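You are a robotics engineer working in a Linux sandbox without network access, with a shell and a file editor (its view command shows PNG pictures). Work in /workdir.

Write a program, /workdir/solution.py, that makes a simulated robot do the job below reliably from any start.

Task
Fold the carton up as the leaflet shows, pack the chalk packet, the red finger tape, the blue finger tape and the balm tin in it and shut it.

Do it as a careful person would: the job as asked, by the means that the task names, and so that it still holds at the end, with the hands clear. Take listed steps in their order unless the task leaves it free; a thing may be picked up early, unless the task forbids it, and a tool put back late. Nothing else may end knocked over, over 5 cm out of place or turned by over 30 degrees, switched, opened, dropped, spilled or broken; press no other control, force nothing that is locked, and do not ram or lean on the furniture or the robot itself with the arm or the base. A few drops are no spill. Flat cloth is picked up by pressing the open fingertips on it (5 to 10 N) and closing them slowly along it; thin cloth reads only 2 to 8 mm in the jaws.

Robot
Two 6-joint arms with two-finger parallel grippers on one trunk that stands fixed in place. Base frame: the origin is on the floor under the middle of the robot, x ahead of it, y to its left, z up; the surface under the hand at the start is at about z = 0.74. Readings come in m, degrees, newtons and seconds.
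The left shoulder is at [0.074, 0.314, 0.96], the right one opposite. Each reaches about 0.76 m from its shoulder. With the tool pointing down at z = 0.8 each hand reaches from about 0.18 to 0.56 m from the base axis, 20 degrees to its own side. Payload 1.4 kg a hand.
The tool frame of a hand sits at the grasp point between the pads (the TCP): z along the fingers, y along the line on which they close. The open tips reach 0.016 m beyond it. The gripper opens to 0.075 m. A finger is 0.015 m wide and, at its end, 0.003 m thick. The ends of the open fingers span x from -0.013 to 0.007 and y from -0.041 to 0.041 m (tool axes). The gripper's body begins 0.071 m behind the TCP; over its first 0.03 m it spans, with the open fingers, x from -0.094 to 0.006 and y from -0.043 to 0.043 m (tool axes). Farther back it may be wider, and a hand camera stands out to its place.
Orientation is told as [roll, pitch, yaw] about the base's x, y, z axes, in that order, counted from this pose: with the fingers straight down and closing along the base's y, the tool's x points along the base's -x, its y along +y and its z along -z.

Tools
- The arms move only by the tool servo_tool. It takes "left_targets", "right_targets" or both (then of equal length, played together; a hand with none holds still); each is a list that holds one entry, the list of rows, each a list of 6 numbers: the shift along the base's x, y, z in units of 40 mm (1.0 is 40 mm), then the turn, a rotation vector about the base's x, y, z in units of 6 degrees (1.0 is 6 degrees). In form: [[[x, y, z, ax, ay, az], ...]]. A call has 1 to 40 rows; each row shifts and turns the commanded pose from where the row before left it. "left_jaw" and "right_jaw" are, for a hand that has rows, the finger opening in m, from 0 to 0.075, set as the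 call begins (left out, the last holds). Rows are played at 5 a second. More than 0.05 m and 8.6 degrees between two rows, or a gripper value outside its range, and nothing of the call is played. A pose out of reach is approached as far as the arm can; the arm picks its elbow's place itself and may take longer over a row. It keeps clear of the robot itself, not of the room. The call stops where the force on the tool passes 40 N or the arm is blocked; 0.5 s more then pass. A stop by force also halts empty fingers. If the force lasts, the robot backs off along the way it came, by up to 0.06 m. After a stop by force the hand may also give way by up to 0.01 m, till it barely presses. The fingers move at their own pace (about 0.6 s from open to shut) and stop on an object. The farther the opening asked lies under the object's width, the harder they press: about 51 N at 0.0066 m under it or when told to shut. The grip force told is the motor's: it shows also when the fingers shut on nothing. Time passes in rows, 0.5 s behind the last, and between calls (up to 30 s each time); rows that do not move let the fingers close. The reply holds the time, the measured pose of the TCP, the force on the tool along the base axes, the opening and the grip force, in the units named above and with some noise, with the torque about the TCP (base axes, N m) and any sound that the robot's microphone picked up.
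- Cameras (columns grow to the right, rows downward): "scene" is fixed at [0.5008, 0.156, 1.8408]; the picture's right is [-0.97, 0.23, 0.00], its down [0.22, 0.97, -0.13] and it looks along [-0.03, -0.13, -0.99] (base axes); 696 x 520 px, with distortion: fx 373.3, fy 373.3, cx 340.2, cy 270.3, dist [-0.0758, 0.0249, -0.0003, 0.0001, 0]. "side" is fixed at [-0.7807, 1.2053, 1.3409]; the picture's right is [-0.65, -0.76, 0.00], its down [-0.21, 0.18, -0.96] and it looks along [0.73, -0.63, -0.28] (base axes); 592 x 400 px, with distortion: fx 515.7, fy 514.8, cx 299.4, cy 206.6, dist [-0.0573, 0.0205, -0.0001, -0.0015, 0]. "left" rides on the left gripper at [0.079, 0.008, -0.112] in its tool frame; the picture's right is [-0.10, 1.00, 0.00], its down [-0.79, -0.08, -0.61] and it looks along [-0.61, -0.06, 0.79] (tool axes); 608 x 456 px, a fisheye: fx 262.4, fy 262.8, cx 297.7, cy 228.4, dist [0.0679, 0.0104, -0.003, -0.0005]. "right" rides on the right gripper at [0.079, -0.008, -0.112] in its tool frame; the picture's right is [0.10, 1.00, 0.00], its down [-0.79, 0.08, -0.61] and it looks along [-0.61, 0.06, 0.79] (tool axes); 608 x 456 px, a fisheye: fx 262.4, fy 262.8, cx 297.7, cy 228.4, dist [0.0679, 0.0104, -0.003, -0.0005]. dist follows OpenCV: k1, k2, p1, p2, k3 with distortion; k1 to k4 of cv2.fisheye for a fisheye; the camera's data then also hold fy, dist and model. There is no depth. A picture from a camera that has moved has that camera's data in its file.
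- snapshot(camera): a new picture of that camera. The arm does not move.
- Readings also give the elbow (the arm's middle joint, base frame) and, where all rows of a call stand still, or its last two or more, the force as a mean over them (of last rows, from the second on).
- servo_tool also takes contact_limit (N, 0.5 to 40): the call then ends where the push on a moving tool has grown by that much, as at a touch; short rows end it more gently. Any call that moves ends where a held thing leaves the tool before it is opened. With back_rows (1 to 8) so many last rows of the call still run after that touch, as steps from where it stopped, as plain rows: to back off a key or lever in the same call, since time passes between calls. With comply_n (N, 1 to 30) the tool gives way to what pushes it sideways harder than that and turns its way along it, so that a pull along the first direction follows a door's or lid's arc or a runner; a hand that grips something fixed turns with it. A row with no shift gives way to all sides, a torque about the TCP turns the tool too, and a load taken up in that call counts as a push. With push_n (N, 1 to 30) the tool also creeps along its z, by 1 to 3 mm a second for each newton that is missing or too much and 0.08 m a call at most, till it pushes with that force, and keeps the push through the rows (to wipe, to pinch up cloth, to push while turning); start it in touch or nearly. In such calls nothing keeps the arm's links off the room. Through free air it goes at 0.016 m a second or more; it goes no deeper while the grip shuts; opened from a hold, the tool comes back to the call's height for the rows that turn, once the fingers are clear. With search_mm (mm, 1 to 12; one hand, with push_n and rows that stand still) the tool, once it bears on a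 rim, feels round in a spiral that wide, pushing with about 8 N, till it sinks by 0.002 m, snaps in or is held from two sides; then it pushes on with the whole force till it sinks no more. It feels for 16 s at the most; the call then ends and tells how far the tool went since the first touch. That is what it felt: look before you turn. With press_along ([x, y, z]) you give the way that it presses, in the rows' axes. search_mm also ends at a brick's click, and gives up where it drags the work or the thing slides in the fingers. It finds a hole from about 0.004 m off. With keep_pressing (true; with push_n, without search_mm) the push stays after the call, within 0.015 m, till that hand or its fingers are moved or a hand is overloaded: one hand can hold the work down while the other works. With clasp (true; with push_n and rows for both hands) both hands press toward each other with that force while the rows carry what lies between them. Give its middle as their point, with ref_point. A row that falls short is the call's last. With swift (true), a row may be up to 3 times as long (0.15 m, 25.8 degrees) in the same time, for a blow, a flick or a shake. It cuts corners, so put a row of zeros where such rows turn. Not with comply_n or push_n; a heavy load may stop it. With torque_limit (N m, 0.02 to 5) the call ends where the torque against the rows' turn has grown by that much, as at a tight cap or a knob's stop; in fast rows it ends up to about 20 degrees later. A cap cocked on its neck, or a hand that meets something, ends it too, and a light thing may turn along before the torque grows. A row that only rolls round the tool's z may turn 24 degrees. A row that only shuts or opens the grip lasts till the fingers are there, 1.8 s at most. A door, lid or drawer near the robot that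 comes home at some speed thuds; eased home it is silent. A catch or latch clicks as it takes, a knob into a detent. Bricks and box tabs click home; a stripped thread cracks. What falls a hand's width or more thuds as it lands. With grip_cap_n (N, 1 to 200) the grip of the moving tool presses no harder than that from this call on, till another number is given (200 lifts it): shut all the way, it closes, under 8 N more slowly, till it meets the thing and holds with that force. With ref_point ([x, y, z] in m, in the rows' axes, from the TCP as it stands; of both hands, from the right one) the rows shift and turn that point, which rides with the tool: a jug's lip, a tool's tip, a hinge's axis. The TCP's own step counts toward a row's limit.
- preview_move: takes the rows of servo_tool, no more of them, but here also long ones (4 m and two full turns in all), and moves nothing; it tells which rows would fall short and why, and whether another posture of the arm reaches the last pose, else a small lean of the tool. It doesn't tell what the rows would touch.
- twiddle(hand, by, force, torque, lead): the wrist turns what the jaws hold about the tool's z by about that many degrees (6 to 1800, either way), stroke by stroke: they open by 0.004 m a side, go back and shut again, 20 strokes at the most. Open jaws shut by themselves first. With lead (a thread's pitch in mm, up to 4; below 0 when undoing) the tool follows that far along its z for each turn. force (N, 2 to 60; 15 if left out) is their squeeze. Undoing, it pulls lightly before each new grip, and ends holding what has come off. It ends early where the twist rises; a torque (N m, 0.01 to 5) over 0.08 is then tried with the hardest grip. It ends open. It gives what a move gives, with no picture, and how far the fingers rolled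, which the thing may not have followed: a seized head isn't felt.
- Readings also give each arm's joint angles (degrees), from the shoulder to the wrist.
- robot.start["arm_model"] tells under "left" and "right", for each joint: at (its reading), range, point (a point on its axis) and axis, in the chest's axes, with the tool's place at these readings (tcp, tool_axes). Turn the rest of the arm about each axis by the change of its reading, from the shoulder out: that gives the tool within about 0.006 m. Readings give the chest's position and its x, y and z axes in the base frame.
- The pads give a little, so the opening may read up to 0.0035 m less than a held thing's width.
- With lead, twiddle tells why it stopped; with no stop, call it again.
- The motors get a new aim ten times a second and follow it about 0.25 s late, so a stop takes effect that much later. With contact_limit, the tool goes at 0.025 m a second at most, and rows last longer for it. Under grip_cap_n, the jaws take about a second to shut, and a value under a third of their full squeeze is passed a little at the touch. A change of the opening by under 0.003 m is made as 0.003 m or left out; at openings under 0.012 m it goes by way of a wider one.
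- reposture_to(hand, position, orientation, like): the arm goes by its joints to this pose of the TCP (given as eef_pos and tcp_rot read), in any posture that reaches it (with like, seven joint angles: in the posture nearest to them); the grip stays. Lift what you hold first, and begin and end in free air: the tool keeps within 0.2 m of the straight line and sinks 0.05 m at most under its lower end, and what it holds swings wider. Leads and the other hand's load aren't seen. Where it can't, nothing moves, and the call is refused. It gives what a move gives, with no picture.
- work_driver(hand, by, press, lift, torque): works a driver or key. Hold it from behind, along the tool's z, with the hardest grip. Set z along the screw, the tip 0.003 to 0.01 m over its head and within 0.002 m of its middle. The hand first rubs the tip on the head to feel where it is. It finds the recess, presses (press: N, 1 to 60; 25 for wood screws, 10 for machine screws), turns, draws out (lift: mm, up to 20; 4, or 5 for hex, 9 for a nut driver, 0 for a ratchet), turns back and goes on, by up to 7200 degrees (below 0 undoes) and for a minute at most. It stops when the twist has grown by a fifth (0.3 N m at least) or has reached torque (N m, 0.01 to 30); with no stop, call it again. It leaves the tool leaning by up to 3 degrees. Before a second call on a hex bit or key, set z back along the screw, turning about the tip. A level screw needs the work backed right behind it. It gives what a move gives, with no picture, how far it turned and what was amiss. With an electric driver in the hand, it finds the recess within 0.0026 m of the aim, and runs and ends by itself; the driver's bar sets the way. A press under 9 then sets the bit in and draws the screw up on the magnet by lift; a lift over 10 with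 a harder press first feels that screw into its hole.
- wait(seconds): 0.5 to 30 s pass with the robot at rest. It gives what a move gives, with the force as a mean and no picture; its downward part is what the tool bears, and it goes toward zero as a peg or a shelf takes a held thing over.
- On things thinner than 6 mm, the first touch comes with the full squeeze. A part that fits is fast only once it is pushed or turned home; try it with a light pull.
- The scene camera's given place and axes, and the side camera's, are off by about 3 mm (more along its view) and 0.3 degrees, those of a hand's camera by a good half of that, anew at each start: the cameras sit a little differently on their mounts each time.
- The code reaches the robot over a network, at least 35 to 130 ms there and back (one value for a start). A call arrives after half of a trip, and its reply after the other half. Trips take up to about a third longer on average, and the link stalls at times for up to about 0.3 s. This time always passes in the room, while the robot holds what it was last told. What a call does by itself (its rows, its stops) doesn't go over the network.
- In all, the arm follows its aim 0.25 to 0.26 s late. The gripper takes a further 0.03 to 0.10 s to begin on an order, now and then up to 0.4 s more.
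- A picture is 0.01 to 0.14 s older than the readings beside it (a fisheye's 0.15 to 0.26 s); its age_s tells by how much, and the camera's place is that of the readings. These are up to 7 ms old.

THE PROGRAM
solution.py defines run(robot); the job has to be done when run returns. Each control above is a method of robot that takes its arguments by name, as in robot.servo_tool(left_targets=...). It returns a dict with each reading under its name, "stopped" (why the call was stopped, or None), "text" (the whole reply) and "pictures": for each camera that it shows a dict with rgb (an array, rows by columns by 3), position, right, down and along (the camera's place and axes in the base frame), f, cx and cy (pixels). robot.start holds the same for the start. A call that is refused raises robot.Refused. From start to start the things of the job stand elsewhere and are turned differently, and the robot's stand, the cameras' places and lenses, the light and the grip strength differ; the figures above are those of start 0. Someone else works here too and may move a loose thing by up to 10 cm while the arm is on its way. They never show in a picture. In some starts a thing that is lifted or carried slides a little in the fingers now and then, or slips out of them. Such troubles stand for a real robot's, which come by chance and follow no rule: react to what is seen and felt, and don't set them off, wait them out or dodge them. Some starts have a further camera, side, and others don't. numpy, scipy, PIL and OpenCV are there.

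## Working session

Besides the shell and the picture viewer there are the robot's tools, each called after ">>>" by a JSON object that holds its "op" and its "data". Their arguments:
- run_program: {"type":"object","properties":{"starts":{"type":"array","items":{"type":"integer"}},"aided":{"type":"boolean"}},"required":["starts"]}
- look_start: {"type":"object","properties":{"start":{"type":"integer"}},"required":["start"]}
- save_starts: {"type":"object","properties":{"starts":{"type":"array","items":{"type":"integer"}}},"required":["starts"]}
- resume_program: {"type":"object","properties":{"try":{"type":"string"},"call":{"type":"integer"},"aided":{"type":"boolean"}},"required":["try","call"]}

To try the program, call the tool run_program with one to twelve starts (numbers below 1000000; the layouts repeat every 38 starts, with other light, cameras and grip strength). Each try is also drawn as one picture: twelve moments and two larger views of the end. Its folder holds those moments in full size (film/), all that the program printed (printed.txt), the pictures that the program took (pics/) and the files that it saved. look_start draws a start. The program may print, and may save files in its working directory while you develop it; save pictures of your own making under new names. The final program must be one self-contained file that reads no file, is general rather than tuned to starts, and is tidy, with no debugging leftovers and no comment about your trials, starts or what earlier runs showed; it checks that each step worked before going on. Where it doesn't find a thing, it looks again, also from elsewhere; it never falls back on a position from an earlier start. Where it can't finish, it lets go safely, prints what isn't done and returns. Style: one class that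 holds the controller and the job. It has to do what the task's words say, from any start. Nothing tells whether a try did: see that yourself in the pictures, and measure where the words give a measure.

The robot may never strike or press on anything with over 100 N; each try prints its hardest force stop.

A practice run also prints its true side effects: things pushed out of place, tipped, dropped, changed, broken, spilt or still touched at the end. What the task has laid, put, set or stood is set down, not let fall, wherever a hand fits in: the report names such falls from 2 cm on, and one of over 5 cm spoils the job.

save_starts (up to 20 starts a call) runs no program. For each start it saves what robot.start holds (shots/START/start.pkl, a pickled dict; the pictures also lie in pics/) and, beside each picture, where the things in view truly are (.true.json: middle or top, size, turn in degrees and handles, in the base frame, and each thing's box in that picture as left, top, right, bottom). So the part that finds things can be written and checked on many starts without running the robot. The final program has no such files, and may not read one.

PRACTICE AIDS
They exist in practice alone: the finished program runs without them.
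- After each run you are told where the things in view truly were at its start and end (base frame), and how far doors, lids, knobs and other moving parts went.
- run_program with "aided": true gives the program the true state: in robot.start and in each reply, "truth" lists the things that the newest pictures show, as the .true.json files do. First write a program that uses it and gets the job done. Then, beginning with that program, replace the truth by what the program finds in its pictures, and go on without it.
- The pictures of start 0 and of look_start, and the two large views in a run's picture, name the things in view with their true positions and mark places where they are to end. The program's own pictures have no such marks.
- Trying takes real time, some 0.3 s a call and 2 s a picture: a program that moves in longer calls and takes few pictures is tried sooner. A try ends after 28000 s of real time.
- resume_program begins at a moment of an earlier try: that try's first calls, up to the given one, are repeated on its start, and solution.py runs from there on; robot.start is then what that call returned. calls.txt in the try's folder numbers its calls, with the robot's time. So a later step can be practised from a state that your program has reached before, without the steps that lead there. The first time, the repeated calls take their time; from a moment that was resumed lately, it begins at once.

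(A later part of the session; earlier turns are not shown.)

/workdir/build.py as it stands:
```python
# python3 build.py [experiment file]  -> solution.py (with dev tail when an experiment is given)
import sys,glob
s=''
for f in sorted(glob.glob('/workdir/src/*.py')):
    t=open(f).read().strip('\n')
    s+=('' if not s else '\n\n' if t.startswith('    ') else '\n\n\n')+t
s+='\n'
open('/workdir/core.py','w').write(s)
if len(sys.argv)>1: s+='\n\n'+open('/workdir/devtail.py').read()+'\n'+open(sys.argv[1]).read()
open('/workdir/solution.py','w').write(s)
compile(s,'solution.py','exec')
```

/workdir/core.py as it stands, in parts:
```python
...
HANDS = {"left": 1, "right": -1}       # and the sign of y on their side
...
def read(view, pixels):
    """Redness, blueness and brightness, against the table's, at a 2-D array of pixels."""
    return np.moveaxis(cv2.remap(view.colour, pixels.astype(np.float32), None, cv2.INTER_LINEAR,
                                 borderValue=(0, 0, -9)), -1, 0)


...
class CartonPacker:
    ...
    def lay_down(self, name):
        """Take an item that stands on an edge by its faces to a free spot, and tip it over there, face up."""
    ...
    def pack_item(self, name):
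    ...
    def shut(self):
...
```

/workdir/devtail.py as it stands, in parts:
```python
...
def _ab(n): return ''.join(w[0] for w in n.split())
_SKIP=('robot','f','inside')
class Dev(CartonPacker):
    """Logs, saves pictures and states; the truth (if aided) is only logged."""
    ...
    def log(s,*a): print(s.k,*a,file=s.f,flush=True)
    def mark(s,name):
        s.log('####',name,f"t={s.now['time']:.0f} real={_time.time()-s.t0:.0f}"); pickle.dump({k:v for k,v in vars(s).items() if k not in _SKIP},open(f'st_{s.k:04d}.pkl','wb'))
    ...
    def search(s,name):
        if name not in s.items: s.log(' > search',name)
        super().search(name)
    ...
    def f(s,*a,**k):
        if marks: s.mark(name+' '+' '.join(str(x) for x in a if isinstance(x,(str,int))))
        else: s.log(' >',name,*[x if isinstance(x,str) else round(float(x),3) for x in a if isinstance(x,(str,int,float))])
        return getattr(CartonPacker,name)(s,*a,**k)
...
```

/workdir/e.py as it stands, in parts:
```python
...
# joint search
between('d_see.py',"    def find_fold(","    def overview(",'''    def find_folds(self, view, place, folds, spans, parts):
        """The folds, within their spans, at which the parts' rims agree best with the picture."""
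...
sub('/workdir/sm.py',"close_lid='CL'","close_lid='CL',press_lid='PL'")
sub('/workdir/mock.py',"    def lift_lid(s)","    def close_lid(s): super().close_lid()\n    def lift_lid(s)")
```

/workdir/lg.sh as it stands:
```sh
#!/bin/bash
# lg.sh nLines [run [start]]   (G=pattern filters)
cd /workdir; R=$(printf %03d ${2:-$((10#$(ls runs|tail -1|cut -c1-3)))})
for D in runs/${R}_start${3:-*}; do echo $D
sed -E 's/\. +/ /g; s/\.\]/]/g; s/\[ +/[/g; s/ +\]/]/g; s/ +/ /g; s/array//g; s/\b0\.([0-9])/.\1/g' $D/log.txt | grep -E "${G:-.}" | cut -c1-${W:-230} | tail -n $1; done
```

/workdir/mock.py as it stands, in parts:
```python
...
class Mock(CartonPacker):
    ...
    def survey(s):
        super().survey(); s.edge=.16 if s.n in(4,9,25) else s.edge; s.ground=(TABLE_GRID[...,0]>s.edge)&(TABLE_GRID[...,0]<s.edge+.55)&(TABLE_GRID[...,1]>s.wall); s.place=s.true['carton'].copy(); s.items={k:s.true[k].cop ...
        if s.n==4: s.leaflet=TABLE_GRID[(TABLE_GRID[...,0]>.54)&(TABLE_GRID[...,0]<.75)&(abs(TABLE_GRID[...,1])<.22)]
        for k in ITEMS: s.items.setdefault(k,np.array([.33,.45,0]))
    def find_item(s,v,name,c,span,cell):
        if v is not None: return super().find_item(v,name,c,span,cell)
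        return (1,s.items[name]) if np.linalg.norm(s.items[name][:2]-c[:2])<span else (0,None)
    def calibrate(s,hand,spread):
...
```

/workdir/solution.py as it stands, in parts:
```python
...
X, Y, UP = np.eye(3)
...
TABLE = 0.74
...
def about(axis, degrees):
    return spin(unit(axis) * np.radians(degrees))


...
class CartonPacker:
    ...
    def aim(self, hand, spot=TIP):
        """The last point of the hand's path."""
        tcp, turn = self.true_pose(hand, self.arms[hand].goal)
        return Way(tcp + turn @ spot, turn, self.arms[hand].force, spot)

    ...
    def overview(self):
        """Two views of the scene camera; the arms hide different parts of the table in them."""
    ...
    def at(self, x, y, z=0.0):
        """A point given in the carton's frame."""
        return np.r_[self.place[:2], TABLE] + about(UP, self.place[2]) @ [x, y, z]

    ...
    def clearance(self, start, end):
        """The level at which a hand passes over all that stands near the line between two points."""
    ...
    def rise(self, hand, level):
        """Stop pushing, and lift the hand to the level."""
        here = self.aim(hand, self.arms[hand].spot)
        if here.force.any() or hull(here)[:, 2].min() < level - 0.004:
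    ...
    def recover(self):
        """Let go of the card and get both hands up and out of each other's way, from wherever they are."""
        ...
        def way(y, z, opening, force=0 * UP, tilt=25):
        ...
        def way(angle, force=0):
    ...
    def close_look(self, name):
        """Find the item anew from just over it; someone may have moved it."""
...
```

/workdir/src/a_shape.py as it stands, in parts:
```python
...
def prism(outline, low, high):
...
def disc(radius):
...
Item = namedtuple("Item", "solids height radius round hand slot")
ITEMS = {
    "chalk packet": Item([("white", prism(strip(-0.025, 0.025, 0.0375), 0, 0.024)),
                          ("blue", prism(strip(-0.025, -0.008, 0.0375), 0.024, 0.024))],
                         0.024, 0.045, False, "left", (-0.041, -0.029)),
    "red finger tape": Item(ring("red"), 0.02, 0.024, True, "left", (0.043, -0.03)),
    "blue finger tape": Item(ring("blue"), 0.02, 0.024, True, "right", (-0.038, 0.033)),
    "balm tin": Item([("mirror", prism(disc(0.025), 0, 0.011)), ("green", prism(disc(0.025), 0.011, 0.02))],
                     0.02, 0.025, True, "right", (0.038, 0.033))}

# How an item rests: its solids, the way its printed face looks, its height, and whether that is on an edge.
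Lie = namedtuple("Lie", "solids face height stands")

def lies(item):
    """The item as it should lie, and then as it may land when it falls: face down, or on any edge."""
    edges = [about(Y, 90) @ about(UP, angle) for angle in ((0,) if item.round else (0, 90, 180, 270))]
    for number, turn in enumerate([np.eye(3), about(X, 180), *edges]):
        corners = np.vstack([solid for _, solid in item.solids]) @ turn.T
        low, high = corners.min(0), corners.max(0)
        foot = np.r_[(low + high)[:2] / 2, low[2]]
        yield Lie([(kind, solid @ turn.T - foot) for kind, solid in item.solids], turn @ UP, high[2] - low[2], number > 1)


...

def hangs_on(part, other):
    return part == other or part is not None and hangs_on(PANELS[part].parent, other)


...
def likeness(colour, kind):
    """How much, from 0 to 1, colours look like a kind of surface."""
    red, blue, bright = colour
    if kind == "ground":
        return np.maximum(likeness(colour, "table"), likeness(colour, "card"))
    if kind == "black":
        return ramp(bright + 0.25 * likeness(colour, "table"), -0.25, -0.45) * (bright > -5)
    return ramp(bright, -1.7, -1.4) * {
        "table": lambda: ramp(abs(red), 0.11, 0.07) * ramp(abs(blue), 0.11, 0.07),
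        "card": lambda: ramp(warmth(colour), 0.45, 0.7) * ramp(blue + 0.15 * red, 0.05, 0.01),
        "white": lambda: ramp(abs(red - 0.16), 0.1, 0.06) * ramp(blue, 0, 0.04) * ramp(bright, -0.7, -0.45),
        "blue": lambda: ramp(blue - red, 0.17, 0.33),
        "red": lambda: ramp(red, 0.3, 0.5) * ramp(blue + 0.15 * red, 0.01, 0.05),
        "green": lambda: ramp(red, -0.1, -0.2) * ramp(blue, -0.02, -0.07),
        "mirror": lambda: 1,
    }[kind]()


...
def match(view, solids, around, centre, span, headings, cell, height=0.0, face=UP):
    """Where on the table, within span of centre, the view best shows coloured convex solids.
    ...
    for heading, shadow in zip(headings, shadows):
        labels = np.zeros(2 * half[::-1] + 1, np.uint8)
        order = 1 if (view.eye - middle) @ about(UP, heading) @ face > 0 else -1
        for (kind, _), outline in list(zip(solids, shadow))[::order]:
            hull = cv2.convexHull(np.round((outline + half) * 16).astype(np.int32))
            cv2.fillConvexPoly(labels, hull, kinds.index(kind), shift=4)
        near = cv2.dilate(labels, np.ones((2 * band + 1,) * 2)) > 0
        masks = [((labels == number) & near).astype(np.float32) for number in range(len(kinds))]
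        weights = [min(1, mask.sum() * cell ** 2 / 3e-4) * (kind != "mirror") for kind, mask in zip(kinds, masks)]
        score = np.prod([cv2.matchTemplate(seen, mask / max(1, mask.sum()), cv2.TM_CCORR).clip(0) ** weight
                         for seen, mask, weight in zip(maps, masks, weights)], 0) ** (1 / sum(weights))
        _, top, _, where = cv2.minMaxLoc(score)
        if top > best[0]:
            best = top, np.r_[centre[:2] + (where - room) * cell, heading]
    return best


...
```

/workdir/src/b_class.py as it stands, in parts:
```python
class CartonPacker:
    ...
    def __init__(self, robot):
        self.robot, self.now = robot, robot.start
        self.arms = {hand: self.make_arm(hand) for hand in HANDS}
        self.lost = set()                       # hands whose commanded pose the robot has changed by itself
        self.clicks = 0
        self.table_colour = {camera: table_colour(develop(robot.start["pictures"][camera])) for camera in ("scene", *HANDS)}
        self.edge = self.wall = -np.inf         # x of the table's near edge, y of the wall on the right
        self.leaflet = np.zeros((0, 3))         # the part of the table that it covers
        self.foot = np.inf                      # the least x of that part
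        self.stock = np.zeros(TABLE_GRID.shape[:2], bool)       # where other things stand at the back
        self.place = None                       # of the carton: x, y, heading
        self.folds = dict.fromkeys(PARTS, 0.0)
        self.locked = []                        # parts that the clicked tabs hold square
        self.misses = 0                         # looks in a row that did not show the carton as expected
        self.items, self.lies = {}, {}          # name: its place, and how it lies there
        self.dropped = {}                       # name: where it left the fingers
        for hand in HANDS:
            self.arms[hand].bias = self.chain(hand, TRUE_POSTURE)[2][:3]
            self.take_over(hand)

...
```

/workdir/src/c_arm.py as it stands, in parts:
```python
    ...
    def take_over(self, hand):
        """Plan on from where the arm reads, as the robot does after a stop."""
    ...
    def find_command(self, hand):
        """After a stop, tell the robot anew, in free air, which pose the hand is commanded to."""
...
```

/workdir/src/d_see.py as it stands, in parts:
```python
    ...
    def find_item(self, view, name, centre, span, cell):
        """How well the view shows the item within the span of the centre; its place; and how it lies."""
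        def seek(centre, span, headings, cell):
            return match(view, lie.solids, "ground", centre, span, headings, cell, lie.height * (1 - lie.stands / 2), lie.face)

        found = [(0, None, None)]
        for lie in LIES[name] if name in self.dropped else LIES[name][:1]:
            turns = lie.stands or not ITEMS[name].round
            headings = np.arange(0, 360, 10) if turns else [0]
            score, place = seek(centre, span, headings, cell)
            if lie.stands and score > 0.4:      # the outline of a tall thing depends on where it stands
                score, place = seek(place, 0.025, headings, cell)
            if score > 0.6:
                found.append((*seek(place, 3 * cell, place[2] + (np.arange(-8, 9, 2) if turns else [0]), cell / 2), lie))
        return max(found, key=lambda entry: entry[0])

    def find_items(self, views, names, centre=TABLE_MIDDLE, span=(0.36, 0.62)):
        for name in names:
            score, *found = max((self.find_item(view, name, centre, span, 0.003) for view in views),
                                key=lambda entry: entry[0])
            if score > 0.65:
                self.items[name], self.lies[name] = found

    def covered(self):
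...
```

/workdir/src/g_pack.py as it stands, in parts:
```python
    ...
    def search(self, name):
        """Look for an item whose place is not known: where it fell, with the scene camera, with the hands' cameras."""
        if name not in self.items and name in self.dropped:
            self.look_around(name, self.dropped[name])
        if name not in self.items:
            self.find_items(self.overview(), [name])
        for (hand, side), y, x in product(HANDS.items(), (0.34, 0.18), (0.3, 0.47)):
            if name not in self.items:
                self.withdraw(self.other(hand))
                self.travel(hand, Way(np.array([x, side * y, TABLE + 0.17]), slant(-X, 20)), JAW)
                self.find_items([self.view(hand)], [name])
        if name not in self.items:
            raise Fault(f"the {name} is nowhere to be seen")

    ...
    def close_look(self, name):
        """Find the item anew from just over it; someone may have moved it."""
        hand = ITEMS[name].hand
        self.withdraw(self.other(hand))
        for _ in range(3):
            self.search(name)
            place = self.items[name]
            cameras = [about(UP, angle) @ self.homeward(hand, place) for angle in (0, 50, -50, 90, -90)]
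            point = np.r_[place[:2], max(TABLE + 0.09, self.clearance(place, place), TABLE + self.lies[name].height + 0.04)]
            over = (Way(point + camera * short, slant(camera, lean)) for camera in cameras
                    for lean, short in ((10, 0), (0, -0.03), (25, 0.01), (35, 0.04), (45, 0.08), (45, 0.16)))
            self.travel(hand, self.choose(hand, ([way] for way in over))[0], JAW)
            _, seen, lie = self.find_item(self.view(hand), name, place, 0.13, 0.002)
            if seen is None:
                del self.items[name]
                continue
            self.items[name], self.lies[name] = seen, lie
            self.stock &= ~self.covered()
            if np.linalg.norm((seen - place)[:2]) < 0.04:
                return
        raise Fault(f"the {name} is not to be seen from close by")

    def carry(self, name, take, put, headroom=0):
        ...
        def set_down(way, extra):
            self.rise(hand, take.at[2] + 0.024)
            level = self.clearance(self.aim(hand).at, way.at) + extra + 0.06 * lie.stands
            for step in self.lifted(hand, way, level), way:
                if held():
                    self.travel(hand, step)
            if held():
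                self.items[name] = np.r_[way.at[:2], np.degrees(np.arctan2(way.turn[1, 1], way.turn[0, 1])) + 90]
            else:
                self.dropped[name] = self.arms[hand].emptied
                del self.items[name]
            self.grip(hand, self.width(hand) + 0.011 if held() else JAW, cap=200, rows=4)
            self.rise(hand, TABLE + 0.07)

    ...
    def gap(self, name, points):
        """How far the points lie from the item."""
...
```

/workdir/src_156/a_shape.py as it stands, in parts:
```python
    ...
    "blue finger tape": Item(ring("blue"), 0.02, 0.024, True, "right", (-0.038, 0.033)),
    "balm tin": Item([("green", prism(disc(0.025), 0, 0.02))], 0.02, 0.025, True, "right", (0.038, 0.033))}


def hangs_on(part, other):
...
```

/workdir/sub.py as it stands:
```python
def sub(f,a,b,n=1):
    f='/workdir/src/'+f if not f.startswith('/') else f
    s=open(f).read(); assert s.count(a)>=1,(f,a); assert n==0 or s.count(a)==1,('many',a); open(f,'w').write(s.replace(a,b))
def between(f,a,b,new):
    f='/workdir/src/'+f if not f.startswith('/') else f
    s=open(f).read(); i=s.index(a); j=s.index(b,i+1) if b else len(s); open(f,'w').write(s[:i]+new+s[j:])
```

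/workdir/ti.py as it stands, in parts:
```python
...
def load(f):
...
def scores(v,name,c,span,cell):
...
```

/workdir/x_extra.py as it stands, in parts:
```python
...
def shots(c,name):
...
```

```bash
cd /workdir && cat > ed.py <<'E'
from sub import *
sub('a_shape.py','''    "balm tin": Item([("mirror", prism(disc(0.025), 0, 0.011)), ("green", prism(disc(0.025), 0.011, 0.02))],
                     0.02, 0.025, True, "right", (0.038, 0.033))}
''','''    "balm tin": Item([("green", prism(disc(0.025), 0, 0.02))], 0.02, 0.025, True, "right", (0.038, 0.033))}
TURNED_OVER = {"balm tin": [("mirror", prism(disc(0.025), 0, 0.011)), ("green", prism(disc(0.025), 0.011, 0.02))]}
''')
between('a_shape.py','def lies(item):','def hangs_on','''def lies(name):
    """The item as it should lie, and then as it may land when it falls: on any edge, or face down."""
    item = ITEMS[name]
    solids = TURNED_OVER.get(name, item.solids)
    yield Lie(item.solids, UP, item.height, False)
    for angle in (0,) if item.round else (0, 90, 180, 270):
        turned = [(kind, (solid - item.height / 2 * UP) @ (about(Y, 90) @ about(UP, angle)).T) for kind, solid in solids]
        half = turned[0][1][:, 2].max()
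        yield Lie([(kind, solid + half * UP) for kind, solid in turned], X, 2 * half, True)
    if name == "chalk packet":
        yield Lie([("white", solids[0][1])], UP, item.height, False)


LIES = {name: list(lies(name)) for name in ITEMS}


''')
sub('a_shape.py',''' * (kind != "mirror") for kind, mask in zip(kinds, masks)]''',''' for mask in masks]''')
sub('a_shape.py','''"mirror": lambda: 1,''','''"mirror": lambda: 1 - likeness(colour, "green"),''')
E
python3 ed.py && python3 build.py && cp good_156.py solution.py && python3 ti.py runs/158_start317 | sed 's/np.float64//; s/array//'; ls runs/158_start317 | grep st_
cat >> x_extra.py <<'E'
def exp2(robot):
    c=Dev(robot,(158,1394,'317'))
    for name in ITEMS: c.dropped[name]=np.r_[c.items.pop(name)[:2]+[.04,-.05],.8]
    for name in ITEMS:
        try:
            c.close_look(name)
            if name in('balm tin','chalk packet'): c.items[name][2]+=180
            c.lay_down(name); shots(c,name)
        except Exception as x: c.log('EXC',name,repr(x),[(f.name,f.lineno) for f in traceback.extract_tb(x.__traceback__)]); c.recover()
    c.overview(); c.mark('end')
E
```

```text
p1244le red  [0.6, 0.87] (([4., 9.]), (264.0)) (90, 172.0)
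p1249le red  [0.66, 0.88] (([ 3., 10.]), (262.0)) (90, 172.0)
p1254le red  [0.0, 0.85] (([ 2., 10.]), (80.0)) (90, 172.0)
p1259le red  [0.0, 0.86] (([2., 8.]), (264.0)) (90, 172.0)
p1285le chal [0.0, 0.94, 0.91, 0.95, 0.91, 0.77] (([2., 9.]), (86.0)) (90, 87.0)
p1290le chal [0.0, 0.92, 0.81, 0.92, 0.81, 0.8] (([ 5., 11.]), (92.0)) (90, 87.0)
p1295le chal [0.6, 0.83, 0.77, 0.9, 0.77, 0.77] (([ 4., 10.]), (86.0)) (90, 87.0)
p1300le chal [0.0, 0.96, 0.91, 0.96, 0.91, 0.74] (([2., 9.]), (86.0)) (90, 87.0)
p1328ri blue [0.0, 0.86] (([6., 8.]), (220.0)) (90, 128.0)
p1333ri blue [0.68, 0.89] (([ 6., 10.]), (218.0)) (90, 128.0)
p1338ri blue [0.62, 0.86] (([5., 8.]), (36.0)) (90, 128.0)
p1343ri blue [0.0, 0.86] (([5., 9.]), (222.0)) (90, 128.0)
p1369ri balm [0.0, 0.86] (([7., 8.]), (86.0)) (90, -5.0)
p1374ri balm [0.0, 0.9] (([ 7., 11.]), (84.0)) (90, -5.0)
p1379ri balm [0.74, 0.93] (([5., 9.]), (82.0)) (90, -5.0)
p1384ri balm [0.0, 0.85] (([5., 8.]), (86.0)) (90, -5.0)
st_1396.pkl
```

```bash
cd /workdir && sed -i "s/_SKIP=('robot','f','inside')/_SKIP=('robot','f','inside','lies')/" devtail.py && sed -i 's/158,1394/158,1396/' x_extra.py && cat x_extra.py > e1.py; echo "def run(robot): exp2(robot)" >> e1.py; python3 build.py e1.py; tail -2 runs/158_start317/calls.txt
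```

```text
1395 1482.7 s wait
1396 1482.7 s snapshot
```

>>> {"op": "resume_program", "data": {"try": "158_start317", "call": 1396, "aided": true}}

```text
start 317: the program ran to its end; ended at 1693 s after 238 calls; force stops 0; side effects: none; picture: runs/159_start317/film.png
truly, at the start (base frame, m): carton middle [0.461, 0.008, 0.741], turned 152.0 degrees; chalk packet middle [0.629, 0.253, 0.752], turned -139.0 degrees; carton inside top [0.46, 0.006, 0.743], turned 152.0 degrees; finger tape middle [0.589, 0.423, 0.75], turned 62.0 degrees; finger tape middle [0.525, -0.35, 0.75], turned 165.0 degrees; balm tin middle [0.452, -0.462, 0.75], turned -152.0 degrees; carton lid flap middle [0.317, -0.26, 0.741], turned to 0.0 degrees (shut 90.0, open 0.0); carton lid middle [0.363, -0.175, 0.741], turned to -0.0 degrees (shut 90.0, open 0.0); carton left lid wing middle [0.459, -0.23, 0.741], turned to 0.0 degrees (shut 90.0, open 0.0); carton right lid wing middle [0.264, -0.125, 0.741], turned to 0.0 degrees (shut 90.0, open 0.0); carton right front ear middle [0.405, 0.16, 0.741], turned to -0.0 degrees (shut 90.0, open 0.0)
truly, at the end (base frame, m): 
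truly, parts that move: carton lid flap turns from 90 (shut) to 0 (open) degrees: 0 at the start, 0 to 52.4 on the way, 52.4 at the end; carton lid turns from 90 (shut) to 0 (open) degrees: -0 at the start, -1.4 to -0 on the way, -0.6 at the end; carton left lid wing turns from 90 (shut) to 0 (open) degrees: 0 at the start, 0 to 96.5 on the way, 96.5 at the end; carton right lid wing turns from 90 (shut) to 0 (open) degrees: 0 at the start, 0 to 90.4 on the way, 90.4 at the end; carton right front ear turns from 90 (shut) to 0 (open) degrees: -0 at the start, -0 to 89.6 on the way, 89.6 at the end; carton inner wall turns from 90 (shut) to 0 (open) degrees: 89.3 at the start, 89.3 to 89.3 on the way, 89.3 at the end; carton front wall turns from 90 (shut) to 0 (open) degrees: 89.4 at the start, 89.4 to 89.4 on the way, 89.4 at the end; carton wall top turns from 90 (shut) to 0 (open) degrees: 89.9 at the start, 89.9 to 89.9 on the way, 89.9 at the end
```

```bash
cd /workdir; cp good_156.py solution.py; ./lg.sh 60 159 | cut -c1-170; cat > sheet.py <<'E'
import sys,glob
from PIL import Image
D=sys.argv[1]+'/'
fs=[l.split()[2] for l in open(D+'log.txt') if ' shot ' in l and any(k in l for k in sys.argv[2:])]
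W=Image.new('RGB',(320*4,240*((len(fs)+4)//4)))
for i,f in enumerate(fs):
    W.paste(Image.open(D+f+'.png').convert('RGB').crop((170,30,440,232)).resize((320,240),Image.LANCZOS),((i%4)*320,(i//4)*240))
i=len(fs); W.paste(Image.open(sorted(glob.glob(D+'p*sc.png'))[-1]).convert('RGB').crop((120,110,560,440)).resize((320,240),Image.LANCZOS),((i%4)*320,(i//4)*240))
W.save('v.png')
E
python3 sheet.py runs/159_start317 balm chalk
```

```text
runs/159_start317
1396 > search chalk packet
1396 > look_around chalk packet
1401 item chal .94 [.451 .297 92] [1] e=[1 -0] z=.777 tilt=90
1408 item chal .96 [.449 .299 268] [1] e=[-1 2] z=.777 tilt=90
1408 > lay_down chalk packet
1410 > carry chalk packet
1431 shot p1431le chalk packet [('chalk packet', [.442, .295, .752], 0, -86.0)]
1436 shot p1436le chalk packet [('chalk packet', [.442, .295, .752], 0, -86.0)]
1441 shot p1441le chalk packet [('chalk packet', [.442, .295, .752], 0, -86.0)]
1446 shot p1446le chalk packet [('chalk packet', [.442, .295, .752], 0, -86.0)]
1446 > search red finger tape
1446 > look_around red finger tape
1451 item red .85 [.359 .422 262] [1] e=[-0 0] z=.764 tilt=90
1458 item red .88 [.358 .423 264] [1] e=[-1 1] z=.764 tilt=90
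1458 > lay_down red finger tape
1460 > carry red finger tape
1489 shot p1489le red finger tape [('finger tape', [.352, .415, .75], 180, -113.0)]
1494 shot p1494le red finger tape [('finger tape', [.352, .415, .75], 180, -113.0)]
1499 shot p1499le red finger tape [('finger tape', [.352, .415, .75], 180, -113.0)]
1504 shot p1504le red finger tape [('finger tape', [.352, .415, .75], 180, -113.0)]
1506 > search blue finger tape
1506 > look_around blue finger tape
1511 item blue .86 [.362 -.42 218] [1] e=[2 -2] z=.764 tilt=90
1518 item blue .86 [.362 -.417 224] [1] e=[2 1] z=.764 tilt=90
1518 > lay_down blue finger tape
1520 > carry blue finger tape
1549 shot p1549ri blue finger tape []
1554 shot p1554ri blue finger tape []
1559 shot p1559ri blue finger tape []
1564 shot p1564ri blue finger tape []
1564 > search balm tin
1564 > look_around balm tin
1569 item balm .84 [.505 -.328 88] [1] 
1576 item balm .87 [.504 -.328 86] [1] 
1576 > lay_down balm tin
1578 > carry balm tin
1607 shot p1607ri balm tin []
1612 shot p1612ri balm tin []
1617 shot p1617ri balm tin []
1622 shot p1622ri balm tin []
1634 #### end t=1693 real=140
```

View /workdir/v.png

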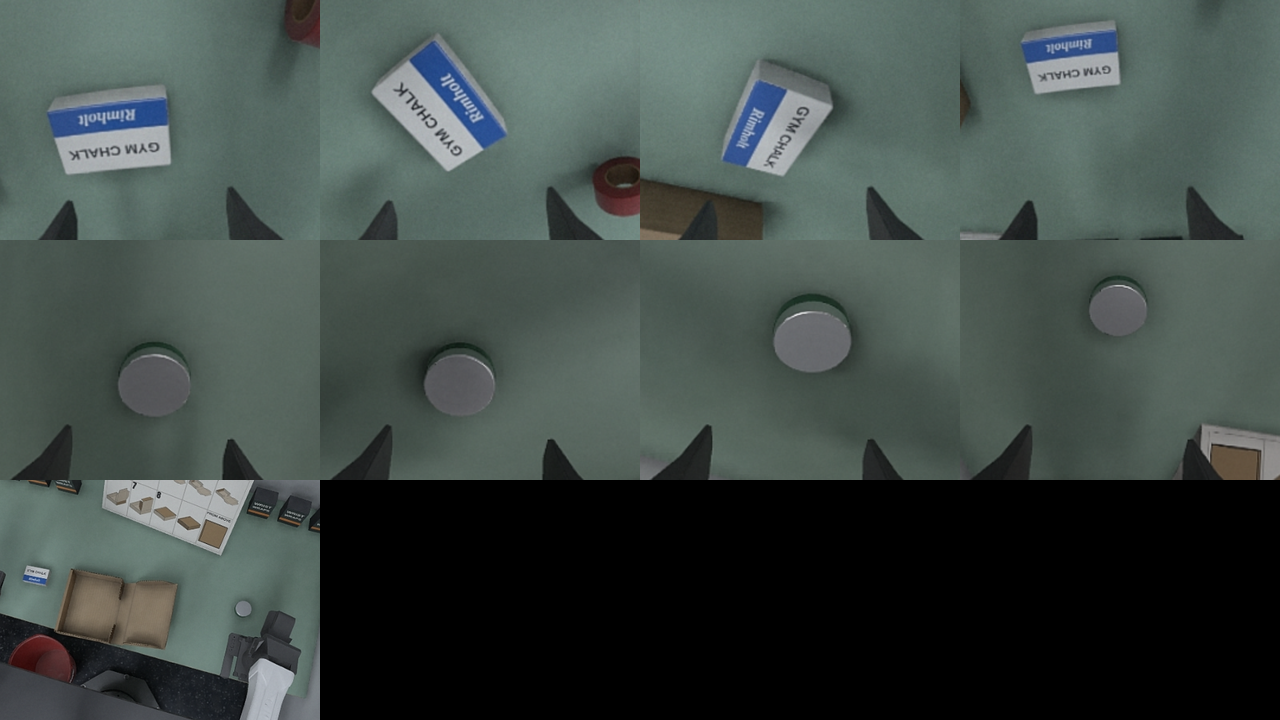

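```bash
cd /workdir && cat > ed.py <<'E'
from sub import *
sub('a_shape.py','''TURNED_OVER = {"balm tin": [("mirror", prism(disc(0.025), 0, 0.011)), ("green", prism(disc(0.025), 0.011, 0.02))]}
''','''FROM_THE_SIDE = {"balm tin": [("mirror", prism(disc(0.025), 0, 0.011)), ("green", prism(disc(0.025), 0.011, 0.02))]}
FROM_BELOW = {name: [("white", ITEMS[name].solids[0][1])] for name in ("chalk packet", "balm tin")}
''')
between('a_shape.py','def lies(name):','LIES = ','''def lies(name):
    """The item as it should lie, and then as it may land when it falls: on any edge, or face down."""
    item = ITEMS[name]
    yield Lie(item.solids, UP, item.height, False)
    for angle in (0,) if item.round else (0, 90, 180, 270):
        turn = about(Y, 90) @ about(UP, angle)
        solids = [(kind, (solid - item.height / 2 * UP) @ turn.T) for kind, solid in FROM_THE_SIDE.get(name, item.solids)]
        half = solids[0][1][:, 2].max()
        yield Lie([(kind, solid + half * UP) for kind, solid in solids], X, 2 * half, True)
    if name in FROM_BELOW:
        yield Lie(FROM_BELOW[name], UP, item.height, False)


''')
sub('g_pack.py','''            self.rise(hand, take.at[2] + 0.024)
            level = self.clearance(self.aim(hand).at, way.at) + extra + 0.06 * lie.stands
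''','''            level = self.clearance(self.aim(hand).at, way.at) + extra + lie.stands * (lie.height - 0.02)
            self.rise(hand, level if lie.stands else TABLE + 0.03)
''')
sub('g_pack.py','''                del self.items[name]
            self.grip''','''                self.items.pop(name, None)
            self.grip''')
sub('/workdir/mock.py',"return (1,s.items[name]) if np.linalg.norm(s.items[name][:2]-c[:2])<span else (0,None)","return (1,s.items[name],LIES[name][0]) if np.linalg.norm(s.items[name][:2]-c[:2])<span else (0,None,None)")
sub('/workdir/mock.py',"        for k in ITEMS: s.items.setdefault(k,np.array([.33,.45,0]))","        for k in ITEMS: s.items.setdefault(k,np.array([.33,.45,0])); s.lies[k]=LIES[k][0]")
E
python3 ed.py && python3 build.py && cp good_156.py solution.py
cat > ti2.py <<'E'
import os; os.environ['OMP_NUM_THREADS']=os.environ['OPENBLAS_NUM_THREADS']='1'
from ti import *
import re,multiprocessing as mp
cv2.setNumThreads(1)
def job(a):
    D,k,name,c=a; f=glob.glob(f'{D}/p{k:04d}*.pkl')[0][:-4]; v,d=load(f)
    inside=np.linalg.norm(c[:2]-d['place'][:2])<.08
    o=scores(v,name,c+[.01,.01,0],.03 if inside else .13,.001 if inside else .002)
    # false hits of this item's lies away from it
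    return name,inside,[float(r[0]) for r in o],f,float(np.linalg.norm(o[0][1][:2]-c[:2])) if o[0][1] is not None else 9
J=[]
for D in glob.glob('runs/147_start*'):
    for l in open(D+'/log.txt'):
        m=re.match(r'(\d+)\s+item (\w+)\s+([\d.]+) \[([^\]]*)\]',l)
        if m: J.append((D,int(m[1]),[n for n in C.ITEMS if n.startswith(m[2])][0],np.array(m[4].split(),float)))
R=mp.Pool(os.cpu_count()).map(job,J)
for name in C.ITEMS:
  for ins in 0,1:
    r=[x for x in R if x[0]==name and x[1]==ins]; m=np.array([x[2][0]-max(x[2][1:]) for x in r])
    print(name,ins,len(r),'flat min %.2f'%min(x[2][0] for x in r),'margins',np.sort(m)[:5].round(2),'shift %.4f'%max(x[4] for x in r),np.round(r[m.argmin()][2],2),r[m.argmin()][3][5:])
for f in 'p1607ri','p1612ri','p1617ri','p1622ri':
    v,d=load('runs/159_start317/'+f); print(f,[(round(float(r[0]),2),None if r[1] is None else r[1][:2]) for r in scores(v,'balm tin',d['items']['balm tin'],.13,.002)])
E
nproc; time python3 ti2.py
```

```text
2
chalk packet 0 17 flat min 0.89 margins [0.1  0.11 0.12 0.13 0.13] shift 0.0014 [0.89 0.   0.64 0.   0.64 0.79] 147_start189/p1490le
chalk packet 1 11 flat min 0.82 margins [0.11 0.11 0.12 0.12 0.12] shift 0.0007 [0.86 0.67 0.71 0.67 0.71 0.76] 147_start209/p1504le
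red finger tape 0 20 flat min 0.87 margins [0.13 0.14 0.15 0.16 0.17] shift 0.0014 [0.88 0.74] 147_start179/p1275le
red finger tape 1 11 flat min 0.95 margins [0.15 0.17 0.17 0.18 0.18] shift 0.0016 [0.95 0.8 ] 147_start188/p1452le
blue finger tape 0 18 flat min 0.75 margins [0.13 0.13 0.14 0.14 0.14] shift 0.0010 [0.86 0.73] 147_start183/p1347ri
blue finger tape 1 11 flat min 0.82 margins [0.15 0.15 0.16 0.18 0.18] shift 0.0011 [0.82 0.68] 147_start179/p1353ri
balm tin 0 22 flat min 0.72 margins [-0.08 -0.08 -0.07 -0.07 -0.07] shift 0.0014 [0.72 0.8  0.  ] 147_start213/p0288ri
balm tin 1 11 flat min 0.79 margins [-0.09 -0.09 -0.09 -0.08 -0.08] shift 0.0027 [0.8  0.89 0.  ] 147_start195/p1477ri
p1607ri [(0.0, None), (0.0, None), (0.88, array([ 0.517, -0.343]))]
p1612ri [(0.0, None), (0.0, None), (0.88, array([ 0.518, -0.341]))]
p1617ri [(0.0, None), (0.0, None), (0.86, array([ 0.517, -0.341]))]
p1622ri [(0.0, None), (0.0, None), (0.87, array([ 0.515, -0.343]))]
real	0m20.639s
user	0m38.331s
sys	0m0.430s
```

```bash
cd /workdir && cat > ed.py <<'E'
from sub import *
sub('a_shape.py','''"mirror": lambda: 1 - likeness(colour, "green"),''','''"mirror": lambda: np.maximum(likeness(colour, "white"), 0.3 * likeness(colour, "ground")),''')
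E
python3 ed.py && python3 build.py && cp good_156.py solution.py; python3 ti2.py | grep -v "^p1" | tail -2;  python3 ti.py runs/158_start317 | sed 's/np.float64//; s/array//' | tail -4
```

```text
balm tin 0 22 flat min 0.72 margins [0.09 0.14 0.15 0.15 0.16] shift 0.0014 [0.75 0.   0.66] 147_start184/p1329ri
balm tin 1 11 flat min 0.79 margins [0.79 0.79 0.79 0.79 0.8 ] shift 0.0027 [0.79 0.   0.  ] 147_start189/p1679ri
p1369ri balm [0.0, 0.79, 0.0] (([6., 8.]), (86.0)) (90, -5.0)
p1374ri balm [0.0, 0.71, 0.0] (([ 7., 12.]), (88.0)) (90, -5.0)
p1379ri balm [0.74, 0.83, 0.0] (([5., 9.]), (84.0)) (90, -5.0)
p1384ri balm [0.0, 0.76, 0.0] (([5., 8.]), (86.0)) (90, -5.0)
```

```bash
cd /workdir && cat > ti3.py <<'E'
import os; os.environ['OMP_NUM_THREADS']=os.environ['OPENBLAS_NUM_THREADS']='1'
from ti import *
import re,multiprocessing as mp
cv2.setNumThreads(1)
def job(f):
    v,d=load(f); out=[]
    sc=f.endswith('sc'); c=C.TABLE_MIDDLE if sc else d['pose'][0]
    for name in C.ITEMS:
        if not sc and C.ITEMS[name].hand[:2]!=f[-2:]: continue
        for i,r in enumerate(scores(v,name,c,(.36,.62) if sc else .17,.003)):
            if i and r[0]>.6:
                near=min([(np.linalg.norm(p[:2]-r[1][:2]),k) for k,p in d['items'].items()]+[(np.linalg.norm(t['centre'][:2]-r[1][:2]),t['name']) for t in d['truth'] if 'carton' not in t['name']]+[(9,'')])
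                if near[0]>.04 or not(near[1] in name): out.append((f[5:],name[:4],i,round(float(r[0]),2),r[1][:2],round(near[0],3),near[1][:4]))
    return out
J=[]
for D in sorted(glob.glob('runs/147_start*')):
    J+=[f[:-4] for f in sorted(glob.glob(D+'/p*sc.pkl'))[1:2]]
    L=open(D+'/log.txt').read(); m=re.search(r'(\d+) #### pack_item',L); e=re.search(r'(\d+) #### shut',L)
    if m and e: J+=[f[:-4] for f in sorted(glob.glob(D+'/p*.pkl')) if int(m[1])<int(f[-10:-6])<int(e[1])][::2]
print(len(J))
R=sum(mp.Pool(2).map(job,J),[])
import collections
print(collections.Counter((r[1],r[2],r[6] if r[5]<.04 else '-') for r in R))
for r in sorted(R,key=lambda r:-r[3])[:14]: print(*r)
E
time python3 ti3.py
```

```text
91
Counter({('chal', 1, '-'): 23, ('chal', 2, '-'): 23, ('chal', 3, '-'): 23, ('chal', 4, '-'): 23, ('balm', 2, 'chal'): 20, ('balm', 2, '-'): 17, ('chal', 5, '-'): 13, ('red ', 1, '-'): 11, ('blue', 1, '-'): 11, ('blue', 1, 'chal'): 6})
147_start179/p0008sc chal 3 0.78 [0.509 0.308] 9 
147_start184/p0008sc chal 1 0.78 [ 0.709 -0.081] 9 
147_start180/p0008sc chal 5 0.77 [0.647 0.385] 9 
147_start184/p0008sc chal 2 0.77 [0.652 0.322] 9 
147_start184/p0008sc chal 3 0.77 [ 0.708 -0.081] 9 
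147_start184/p0008sc chal 4 0.77 [0.652 0.322] 9 
147_start188/p0008sc chal 2 0.77 [0.574 0.497] 9 
147_start189/p0008sc chal 3 0.77 [0.713 0.285] 9 
147_start216/p0008sc chal 5 0.77 [0.636 0.395] 9 
147_start179/p0008sc chal 5 0.76 [0.522 0.32 ] 9 
147_start187/p0008sc chal 2 0.76 [0.257 0.332] 9 
147_start187/p0008sc chal 4 0.76 [0.257 0.332] 9 
147_start189/p0008sc chal 2 0.76 [0.725 0.288] 9 
147_start189/p0008sc chal 5 0.76 [0.728 0.283] 9 
real	0m19.441s
user	0m36.550s
sys	0m0.698s
```

```bash
cd /workdir && python3 - <<'E'
s=open('ti3.py').read()
s=s.replace("    sc=f.endswith('sc');","    if not d['items']: d['items']=pickle.load(open(sorted(glob.glob(f[:f.rindex('/')]+'/p00*le.pkl'))[0],'rb'))['items']\n    sc=f.endswith('sc');")
s=s.replace("for r in sorted(R,key=lambda r:-r[3])[:14]: print(*r)","""for k in 'sc','le','ri':
    seen=set()
    for r in sorted(R,key=lambda r:-r[3]):
        if r[0].endswith(k) and (r[0],r[1]) not in seen and len(seen)<7: seen.add((r[0],r[1])); print(*r)""")
open('ti3.py','w').write(s)
E
python3 ti3.py
```

```text
91
Counter({('chal', 3, '-'): 21, ('chal', 1, '-'): 20, ('balm', 2, 'chal'): 20, ('balm', 2, '-'): 17, ('chal', 4, '-'): 13, ('chal', 2, '-'): 12, ('blue', 1, 'chal'): 8, ('chal', 5, '-'): 6, ('red ', 1, '-'): 1})
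147_start184/p0008sc chal 1 0.78 [ 0.709 -0.081] 0.215 balm
147_start187/p0008sc chal 2 0.76 [0.257 0.332] 0.193 red 
147_start183/p0008sc chal 5 0.75 [ 0.717 -0.019] 0.378 blue
147_start185/p0008sc chal 5 0.75 [ 0.707 -0.07 ] 0.334 balm
147_start195/p0008sc chal 5 0.75 [ 0.726 -0.034] 0.265 blue
147_start209/p0008sc chal 5 0.75 [0.768 0.02 ] 0.283 balm
147_start213/p0008sc chal 5 0.75 [0.638 0.02 ] 0.269 balm
147_start179/p1275le red  1 0.74 [0.449 0.405] 0.068 red 
147_start213/p1317le chal 1 0.69 [0.61  0.013] 0.356 blue
147_start216/p1281le chal 1 0.67 [ 0.653 -0.028] 0.338 blue
147_start216/p1312le chal 1 0.66 [ 0.647 -0.027] 0.337 blue
147_start189/p1485le chal 2 0.64 [ 0.314 -0.121] 0.244 balm
147_start189/p1559le chal 2 0.64 [0.775 0.178] 0.277 red 
147_start209/p1421le chal 1 0.64 [ 0.313 -0.084] 0.324 blue
147_start188/p1505ri balm 2 0.73 [ 0.704 -0.56 ] 0.215 balm
147_start184/p1329ri balm 2 0.66 [ 0.713 -0.179] 0.116 balm
147_start184/p1368ri balm 2 0.66 [ 0.716 -0.181] 0.202 balm
147_start209/p1551ri blue 1 0.66 [0.391 0.01 ] 0.021 chal
147_start216/p1390ri blue 1 0.66 [0.394 0.009] 0.02 chal
147_start188/p1464ri blue 1 0.65 [ 0.384 -0.112] 0.016 chal
147_start184/p1279ri blue 1 0.64 [0.386 0.005] 0.021 chal
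```

```bash
cd /workdir && cat > ed.py <<'E'
from sub import *
import re
for f in 'b_class.py','d_see.py','g_pack.py': sub(f,'self.dropped','self.astray',0)
for f in '/workdir/devtail.py','/workdir/ti.py','/workdir/x_extra.py': sub(f,'dropped','astray',0)
sub('b_class.py','''        self.astray = {}                       # name: where it left the fingers
''','''        self.astray = {}                        # name: where it left the fingers, or was missed; it may have tipped
''')
between('d_see.py','''        found = [(0, None, None)]
''','    def find_items','''        found = [(0, None, None)]
        for tipped, lie in enumerate(LIES[name] if name in self.astray else LIES[name][:1]):
            turns = lie.stands or not ITEMS[name].round
            headings = np.arange(0, 360, 10) if turns else [0]
            score, place = seek(centre, span, headings, cell)
            if lie.stands and score > 0.4:      # the outline of a tall thing depends on where it stands
                score, place = seek(place, 0.025, headings, cell)
            if (score > 0.66 and self.vacant(name, place)) if tipped else score > 0.6:
                found.append((*seek(place, 3 * cell, place[2] + (np.arange(-8, 9, 2) if turns else [0]), cell / 2), lie))
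        return max(found, key=lambda entry: entry[0])

    def vacant(self, name, place):
        """Whether the item could be there, rather than the wall, the leaflet or another item."""
        point = np.array([[*place[:2], TABLE]])
        return (place[1] > self.wall + 0.01 and np.linalg.norm(self.leaflet - point, axis=1).min(initial=1) > 0.012
                and all(self.gap(other, point)[0] > 0.005 for other in set(self.items) - {name}))

''')
sub('g_pack.py','''                del self.items[name]
                continue
''','''                self.astray.setdefault(name, self.items.pop(name))
                continue
''')
sub('g_pack.py','where it fell, with','where it was lost, with')
sub('/workdir/ti.py',"S(astray={name:1})","S(astray={name:1},vacant=lambda *a:True)")
E
python3 ed.py && python3 build.py && sed -n '/def look_around/,/def grasps/p;/def close_look/,/def free_spots/p;/def lay_down/,/def draw_near/p' src/g_pack.py; echo > x_extra2.py; cp x_extra.py x_keep.py; echo > x_extra.py; ./go.sh get_bearings get_bearings
```

```text
    def look_around(self, name, point):
        """Look for the item all round a point, from high over it and from three sides."""
        hand = ITEMS[name].hand
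        for angle in 0, 55, -55:
            camera = about(UP, angle) @ self.homeward(hand, point)
            over = (raised(Way(point * [1, 1, 0] + camera * short, slant(camera, lean)), TABLE + 0.17)
                    for lean, short in ((10, 0), (25, 0.02), (35, 0.07), (45, 0.14)))
            way = next((way for way in over if not self.hindrance(hand, [way])), None)
            if way and name not in self.items:
                self.travel(hand, way, JAW)
                self.find_items([self.view(hand)], [name], point, 0.17)

    def search(self, name):
        """Look for an item whose place is not known: where it was lost, with the scene camera, with the hands' cameras."""
        if name not in self.items and name in self.astray:
            self.look_around(name, self.astray[name])
        if name not in self.items:
            self.find_items(self.overview(), [name])
        for (hand, side), y, x in product(HANDS.items(), (0.34, 0.18), (0.3, 0.47)):
            if name not in self.items:
                self.withdraw(self.other(hand))
                self.travel(hand, Way(np.array([x, side * y, TABLE + 0.17]), slant(-X, 20)), JAW)
                self.find_items([self.view(hand)], [name])
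        if name not in self.items:
            raise Fault(f"the {name} is nowhere to be seen")

    def grasps(self, name, lean, skews):
    def close_look(self, name):
        """Find the item anew from just over it; someone may have moved it."""
        hand = ITEMS[name].hand
        self.withdraw(self.other(hand))
        for _ in range(3):
            self.search(name)
            place = self.items[name]
            cameras = [about(UP, angle) @ self.homeward(hand, place) for angle in (0, 50, -50, 90, -90)]
            point = np.r_[place[:2], max(TABLE + 0.09, self.clearance(place, place), TABLE + self.lies[name].height + 0.04)]
            over = (Way(point + camera * short, slant(camera, lean)) for camera in cameras
                    for lean, short in ((10, 0), (0, -0.03), (25, 0.01), (35, 0.04), (45, 0.08), (45, 0.16)))
            self.travel(hand, self.choose(hand, ([way] for way in over))[0], JAW)
            _, seen, lie = self.find_item(self.view(hand), name, place, 0.13, 0.002)
            if seen is None:
                self.astray.setdefault(name, self.items.pop(name))
                continue
            self.items[name], self.lies[name] = seen, lie
            self.stock &= ~self.covered()
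            if np.linalg.norm((seen - place)[:2]) < 0.04:
                return
        raise Fault(f"the {name} is not to be seen from close by")

    def carry(self, name, take, put, headroom=0):
        """Take the item at one point of a path and set it down at another, or else back where it was.

        The headroom keeps an item that hangs low in the fingers from grazing what it is carried over.
        """
        hand, lie = ITEMS[name].hand, self.lies[name]

        def held():
            return abs(self.width(hand) - (ITEMS[name].height if lie.stands else 0.049)) < 0.009

        def set_down(way, extra):
            level = self.clearance(self.aim(hand).at, way.at) + extra + lie.stands * (lie.height - 0.02)
            self.rise(hand, level if lie.stands else TABLE + 0.03)
            for step in self.lifted(hand, way, level), way:
                if held():
                    self.travel(hand, step)
            if held():
                self.items[name] = np.r_[way.at[:2], np.degrees(np.arctan2(way.turn[1, 1], way.turn[0, 1])) + 90]
            else:
                self.astray[name] = self.arms[hand].emptied
                self.items.pop(name, None)
            self.grip(hand, self.width(hand) + 0.011 if held() else JAW, cap=200, rows=4)
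            self.rise(hand, TABLE + 0.07)

        self.travel(hand, take, take.opening)
        self.arms[hand].emptied = take.at
        if self.place_of(hand)[2] > take.at[2] + 0.005:       # an outstretched arm sticks on its way down
            self.move({hand: take._replace(force=-3 * UP)})
            if self.place_of(hand)[2] > take.at[2] + 0.009:
                raise Fault(f"a finger has come down on the {name}")
        self.grip(hand, 0, cap=14, rows=7)
        for way, extra in (put, headroom), (put, 0), (take, 0), (take, 0):
            try:
                return set_down(way, extra)
            except Fault as fault:
                print("Trying again:", fault)
                for each in self.lost:
                    self.take_over(each)
        raise Fault(f"the {name} cannot be set down")

    def free_spots(self, name):
    def lay_down(self, name):
        """Take an item that stands on an edge by its faces to a free spot, and tip it over there, face up."""
        def awkward(way):
            return 0.03 * way.turn[2, 2] - min(0.02, card.query(hull(way))[0].min())

        hand, lie, place = ITEMS[name].hand, self.lies[name], self.items[name]
        face, card, high = about(UP, place[2]) @ X, KDTree(self.rim_points()), TABLE + lie.height - 0.022
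        takes = [Way(np.r_[place[:2], high], slant(sign * np.cross(UP, face), lean, face, tilt), opening=0.05)
                 for sign, lean, tilt in product((1, -1), (0, 15, 30, 45), (0, 12, -12, 24, -24))]
        take = next((way for way in sorted(takes, key=awkward) if self.reachable(hand, way)), None)
        if take is None:
            return self.draw_near(name)
        lean = np.degrees(np.arctan2(take.turn[2, 0], -take.turn[2, 2]))
        plans = []
        for spot in self.free_spots(name):
            turn = slant(self.homeward(hand, spot), lean)
            over = -turn[:, 1] * np.sign(take.turn[:, 1] @ face)
            put = Way(np.r_[spot[:2], high] - 0.03 * over, turn)
            plans.append([put] + [put._replace(at=put.at + 0.012 * UP + way * over) for way in (0, 0.06)])
        put, *push = self.choose(hand, plans, elbow=28)
        self.carry(name, take, put)
        if name in self.items:
            self.travel(hand, push[0], JAW)
            self.move({hand: push[1]}, step=0.005)
            self.items[name], self.lies[name] = np.r_[(push[0].at + push[1].at)[:2] / 2, 0], LIES[name][0]

    def draw_near(self, name):
```

>>> {"op": "run_program", "data": {"starts": [326], "aided": true}}

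```text
start 326: the program ran to its end; ended at 240 s after 257 calls; force stops 0; side effects: none; picture: runs/160_start326/film.png
truly, at the start (base frame, m): carton middle [0.446, -0.018, 0.741], turned 168.0 degrees; chalk packet middle [0.375, 0.365, 0.752], turned 114.0 degrees; carton inside top [0.446, -0.02, 0.743], turned 168.0 degrees; finger tape middle [0.585, 0.295, 0.75], turned -139.0 degrees; finger tape middle [0.6, -0.28, 0.75], turned 64.0 degrees; balm tin middle [0.668, -0.381, 0.75], turned -23.0 degrees; carton right front ear middle [0.351, 0.113, 0.741], turned to -0.0 degrees (shut 90.0, open 0.0); carton right side middle [0.328, 0.008, 0.741], turned to 0.0 degrees (shut 90.0, open 0.0); carton lid flap middle [0.381, -0.315, 0.741], turned to 0.0 degrees (shut 90.0, open 0.0); carton front wall middle [0.469, 0.086, 0.741], turned to -0.0 degrees (shut 90.0, open 0.0); carton wall top middle [0.475, 0.113, 0.741], turned to -0.0 degrees (shut 90.0, open 0.0); carton inner wall middle [0.481, 0.14, 0.741], turned to -0.0 degrees (shut 90.0, open 0.0); carton right back ear middle [0.305, -0.095, 0.741], turned to 0.0 degrees (shut 90.0, open 0.0); carton right lid wing middle [0.292, -0.2, 0.741], turned to 0.0 degrees (shut 90.0, open 0.0); carton lid middle [0.401, -0.22, 0.741], turned to 0.0 degrees (shut 90.0, open 0.0); carton back wall middle [0.423, -0.122, 0.741], turned to -0.0 degrees (shut 90.0, open 0.0)
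truly, at the end (base frame, m): carton middle [0.446, -0.018, 0.741], turned 168.0 degrees; chalk packet middle [0.375, 0.365, 0.752], turned 114.0 degrees; carton inside top [0.446, -0.02, 0.743], turned 168.0 degrees; finger tape middle [0.585, 0.295, 0.75], turned -139.0 degrees; finger tape middle [0.6, -0.28, 0.75], turned 64.0 degrees; balm tin middle [0.668, -0.381, 0.75], turned -23.0 degrees; carton lid flap middle [0.381, -0.315, 0.741], turned to 0.0 degrees (shut 90.0, open 0.0); carton right lid wing middle [0.292, -0.2, 0.741], turned to 0.0 degrees (shut 90.0, open 0.0); carton lid middle [0.401, -0.22, 0.741], turned to 0.0 degrees (shut 90.0, open 0.0); carton right front ear middle [0.351, 0.113, 0.741], turned to -0.0 degrees (shut 90.0, open 0.0); carton left lid wing middle [0.509, -0.247, 0.741], turned to 0.0 degrees (shut 90.0, open 0.0); carton right back ear middle [0.305, -0.095, 0.741], turned to 0.0 degrees (shut 90.0, open 0.0); carton back wall middle [0.423, -0.122, 0.741], turned to -0.0 degrees (shut 90.0, open 0.0); carton inner wall middle [0.481, 0.14, 0.741], turned to -0.0 degrees (shut 90.0, open 0.0); carton wall top middle [0.475, 0.113, 0.741], turned to -0.0 degrees (shut 90.0, open 0.0); carton front wall middle [0.469, 0.086, 0.741], turned to -0.0 degrees (shut 90.0, open 0.0)
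truly, parts that move: carton right front ear turns from 90 (shut) to 0 (open) degrees: -0 at the start, -0 to -0 on the way, -0 at the end; carton right side turns from 90 (shut) to 0 (open) degrees: 0 at the start, 0 to 0 on the way, 0 at the end; carton lid flap turns from 90 (shut) to 0 (open) degrees: 0 at the start, 0 to 0 on the way, 0 at the end; carton front wall turns from 90 (shut) to 0 (open) degrees: -0 at the start, -0 to -0 on the way, -0 at the end; carton wall top turns from 90 (shut) to 0 (open) degrees: -0 at the start, -0 to -0 on the way, -0 at the end; carton inner wall turns from 90 (shut) to 0 (open) degrees: -0 at the start, -0 to -0 on the way, -0 at the end; carton right back ear turns from 90 (shut) to 0 (open) degrees: 0 at the start, 0 to 0 on the way, 0 at the end; carton right lid wing turns from 90 (shut) to 0 (open) degrees: 0 at the start, 0 to 0 on the way, 0 at the end
```

```bash
cd /workdir && ls runs/160_start326 | grep st_; cat > x_extra.py <<'E'
def graft(robot):
    c=Dev(robot,(160,256,'326')); c.now=robot.start; c.k=1438
    o=pickle.load(open('/workdir/runs/154_start317/st_1210.pkl','rb')); c.folds,c.locked,c.route=o['folds'],o['locked'],[c.bench]
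    c.place=np.r_[np.array([.41,.056])+c.off,178]
    for k,p in ('chalk packet',(.366,.025,178)),('red finger tape',(.453,.021,0)),('blue finger tape',(.372,.098,0)): c.items[k]=np.array(p)+np.r_[c.off,0]
    for h in HANDS: c.take_over(h); c.lost.add(h); c.find_command(h)
    return c
def exp3(robot):
    c=graft(robot)
    try: c.pack_item('balm tin'); c.shut(); c.recover(); c.mark('end')
    except Exception as x: c.log('EXC',[(f.name,f.lineno) for f in traceback.extract_tb(x.__traceback__)],repr(x))
E
cat x_extra.py > e1.py; echo "def run(robot): exp3(robot)" >> e1.py; python3 build.py e1.py
```

```text
st_0256.pkl
```

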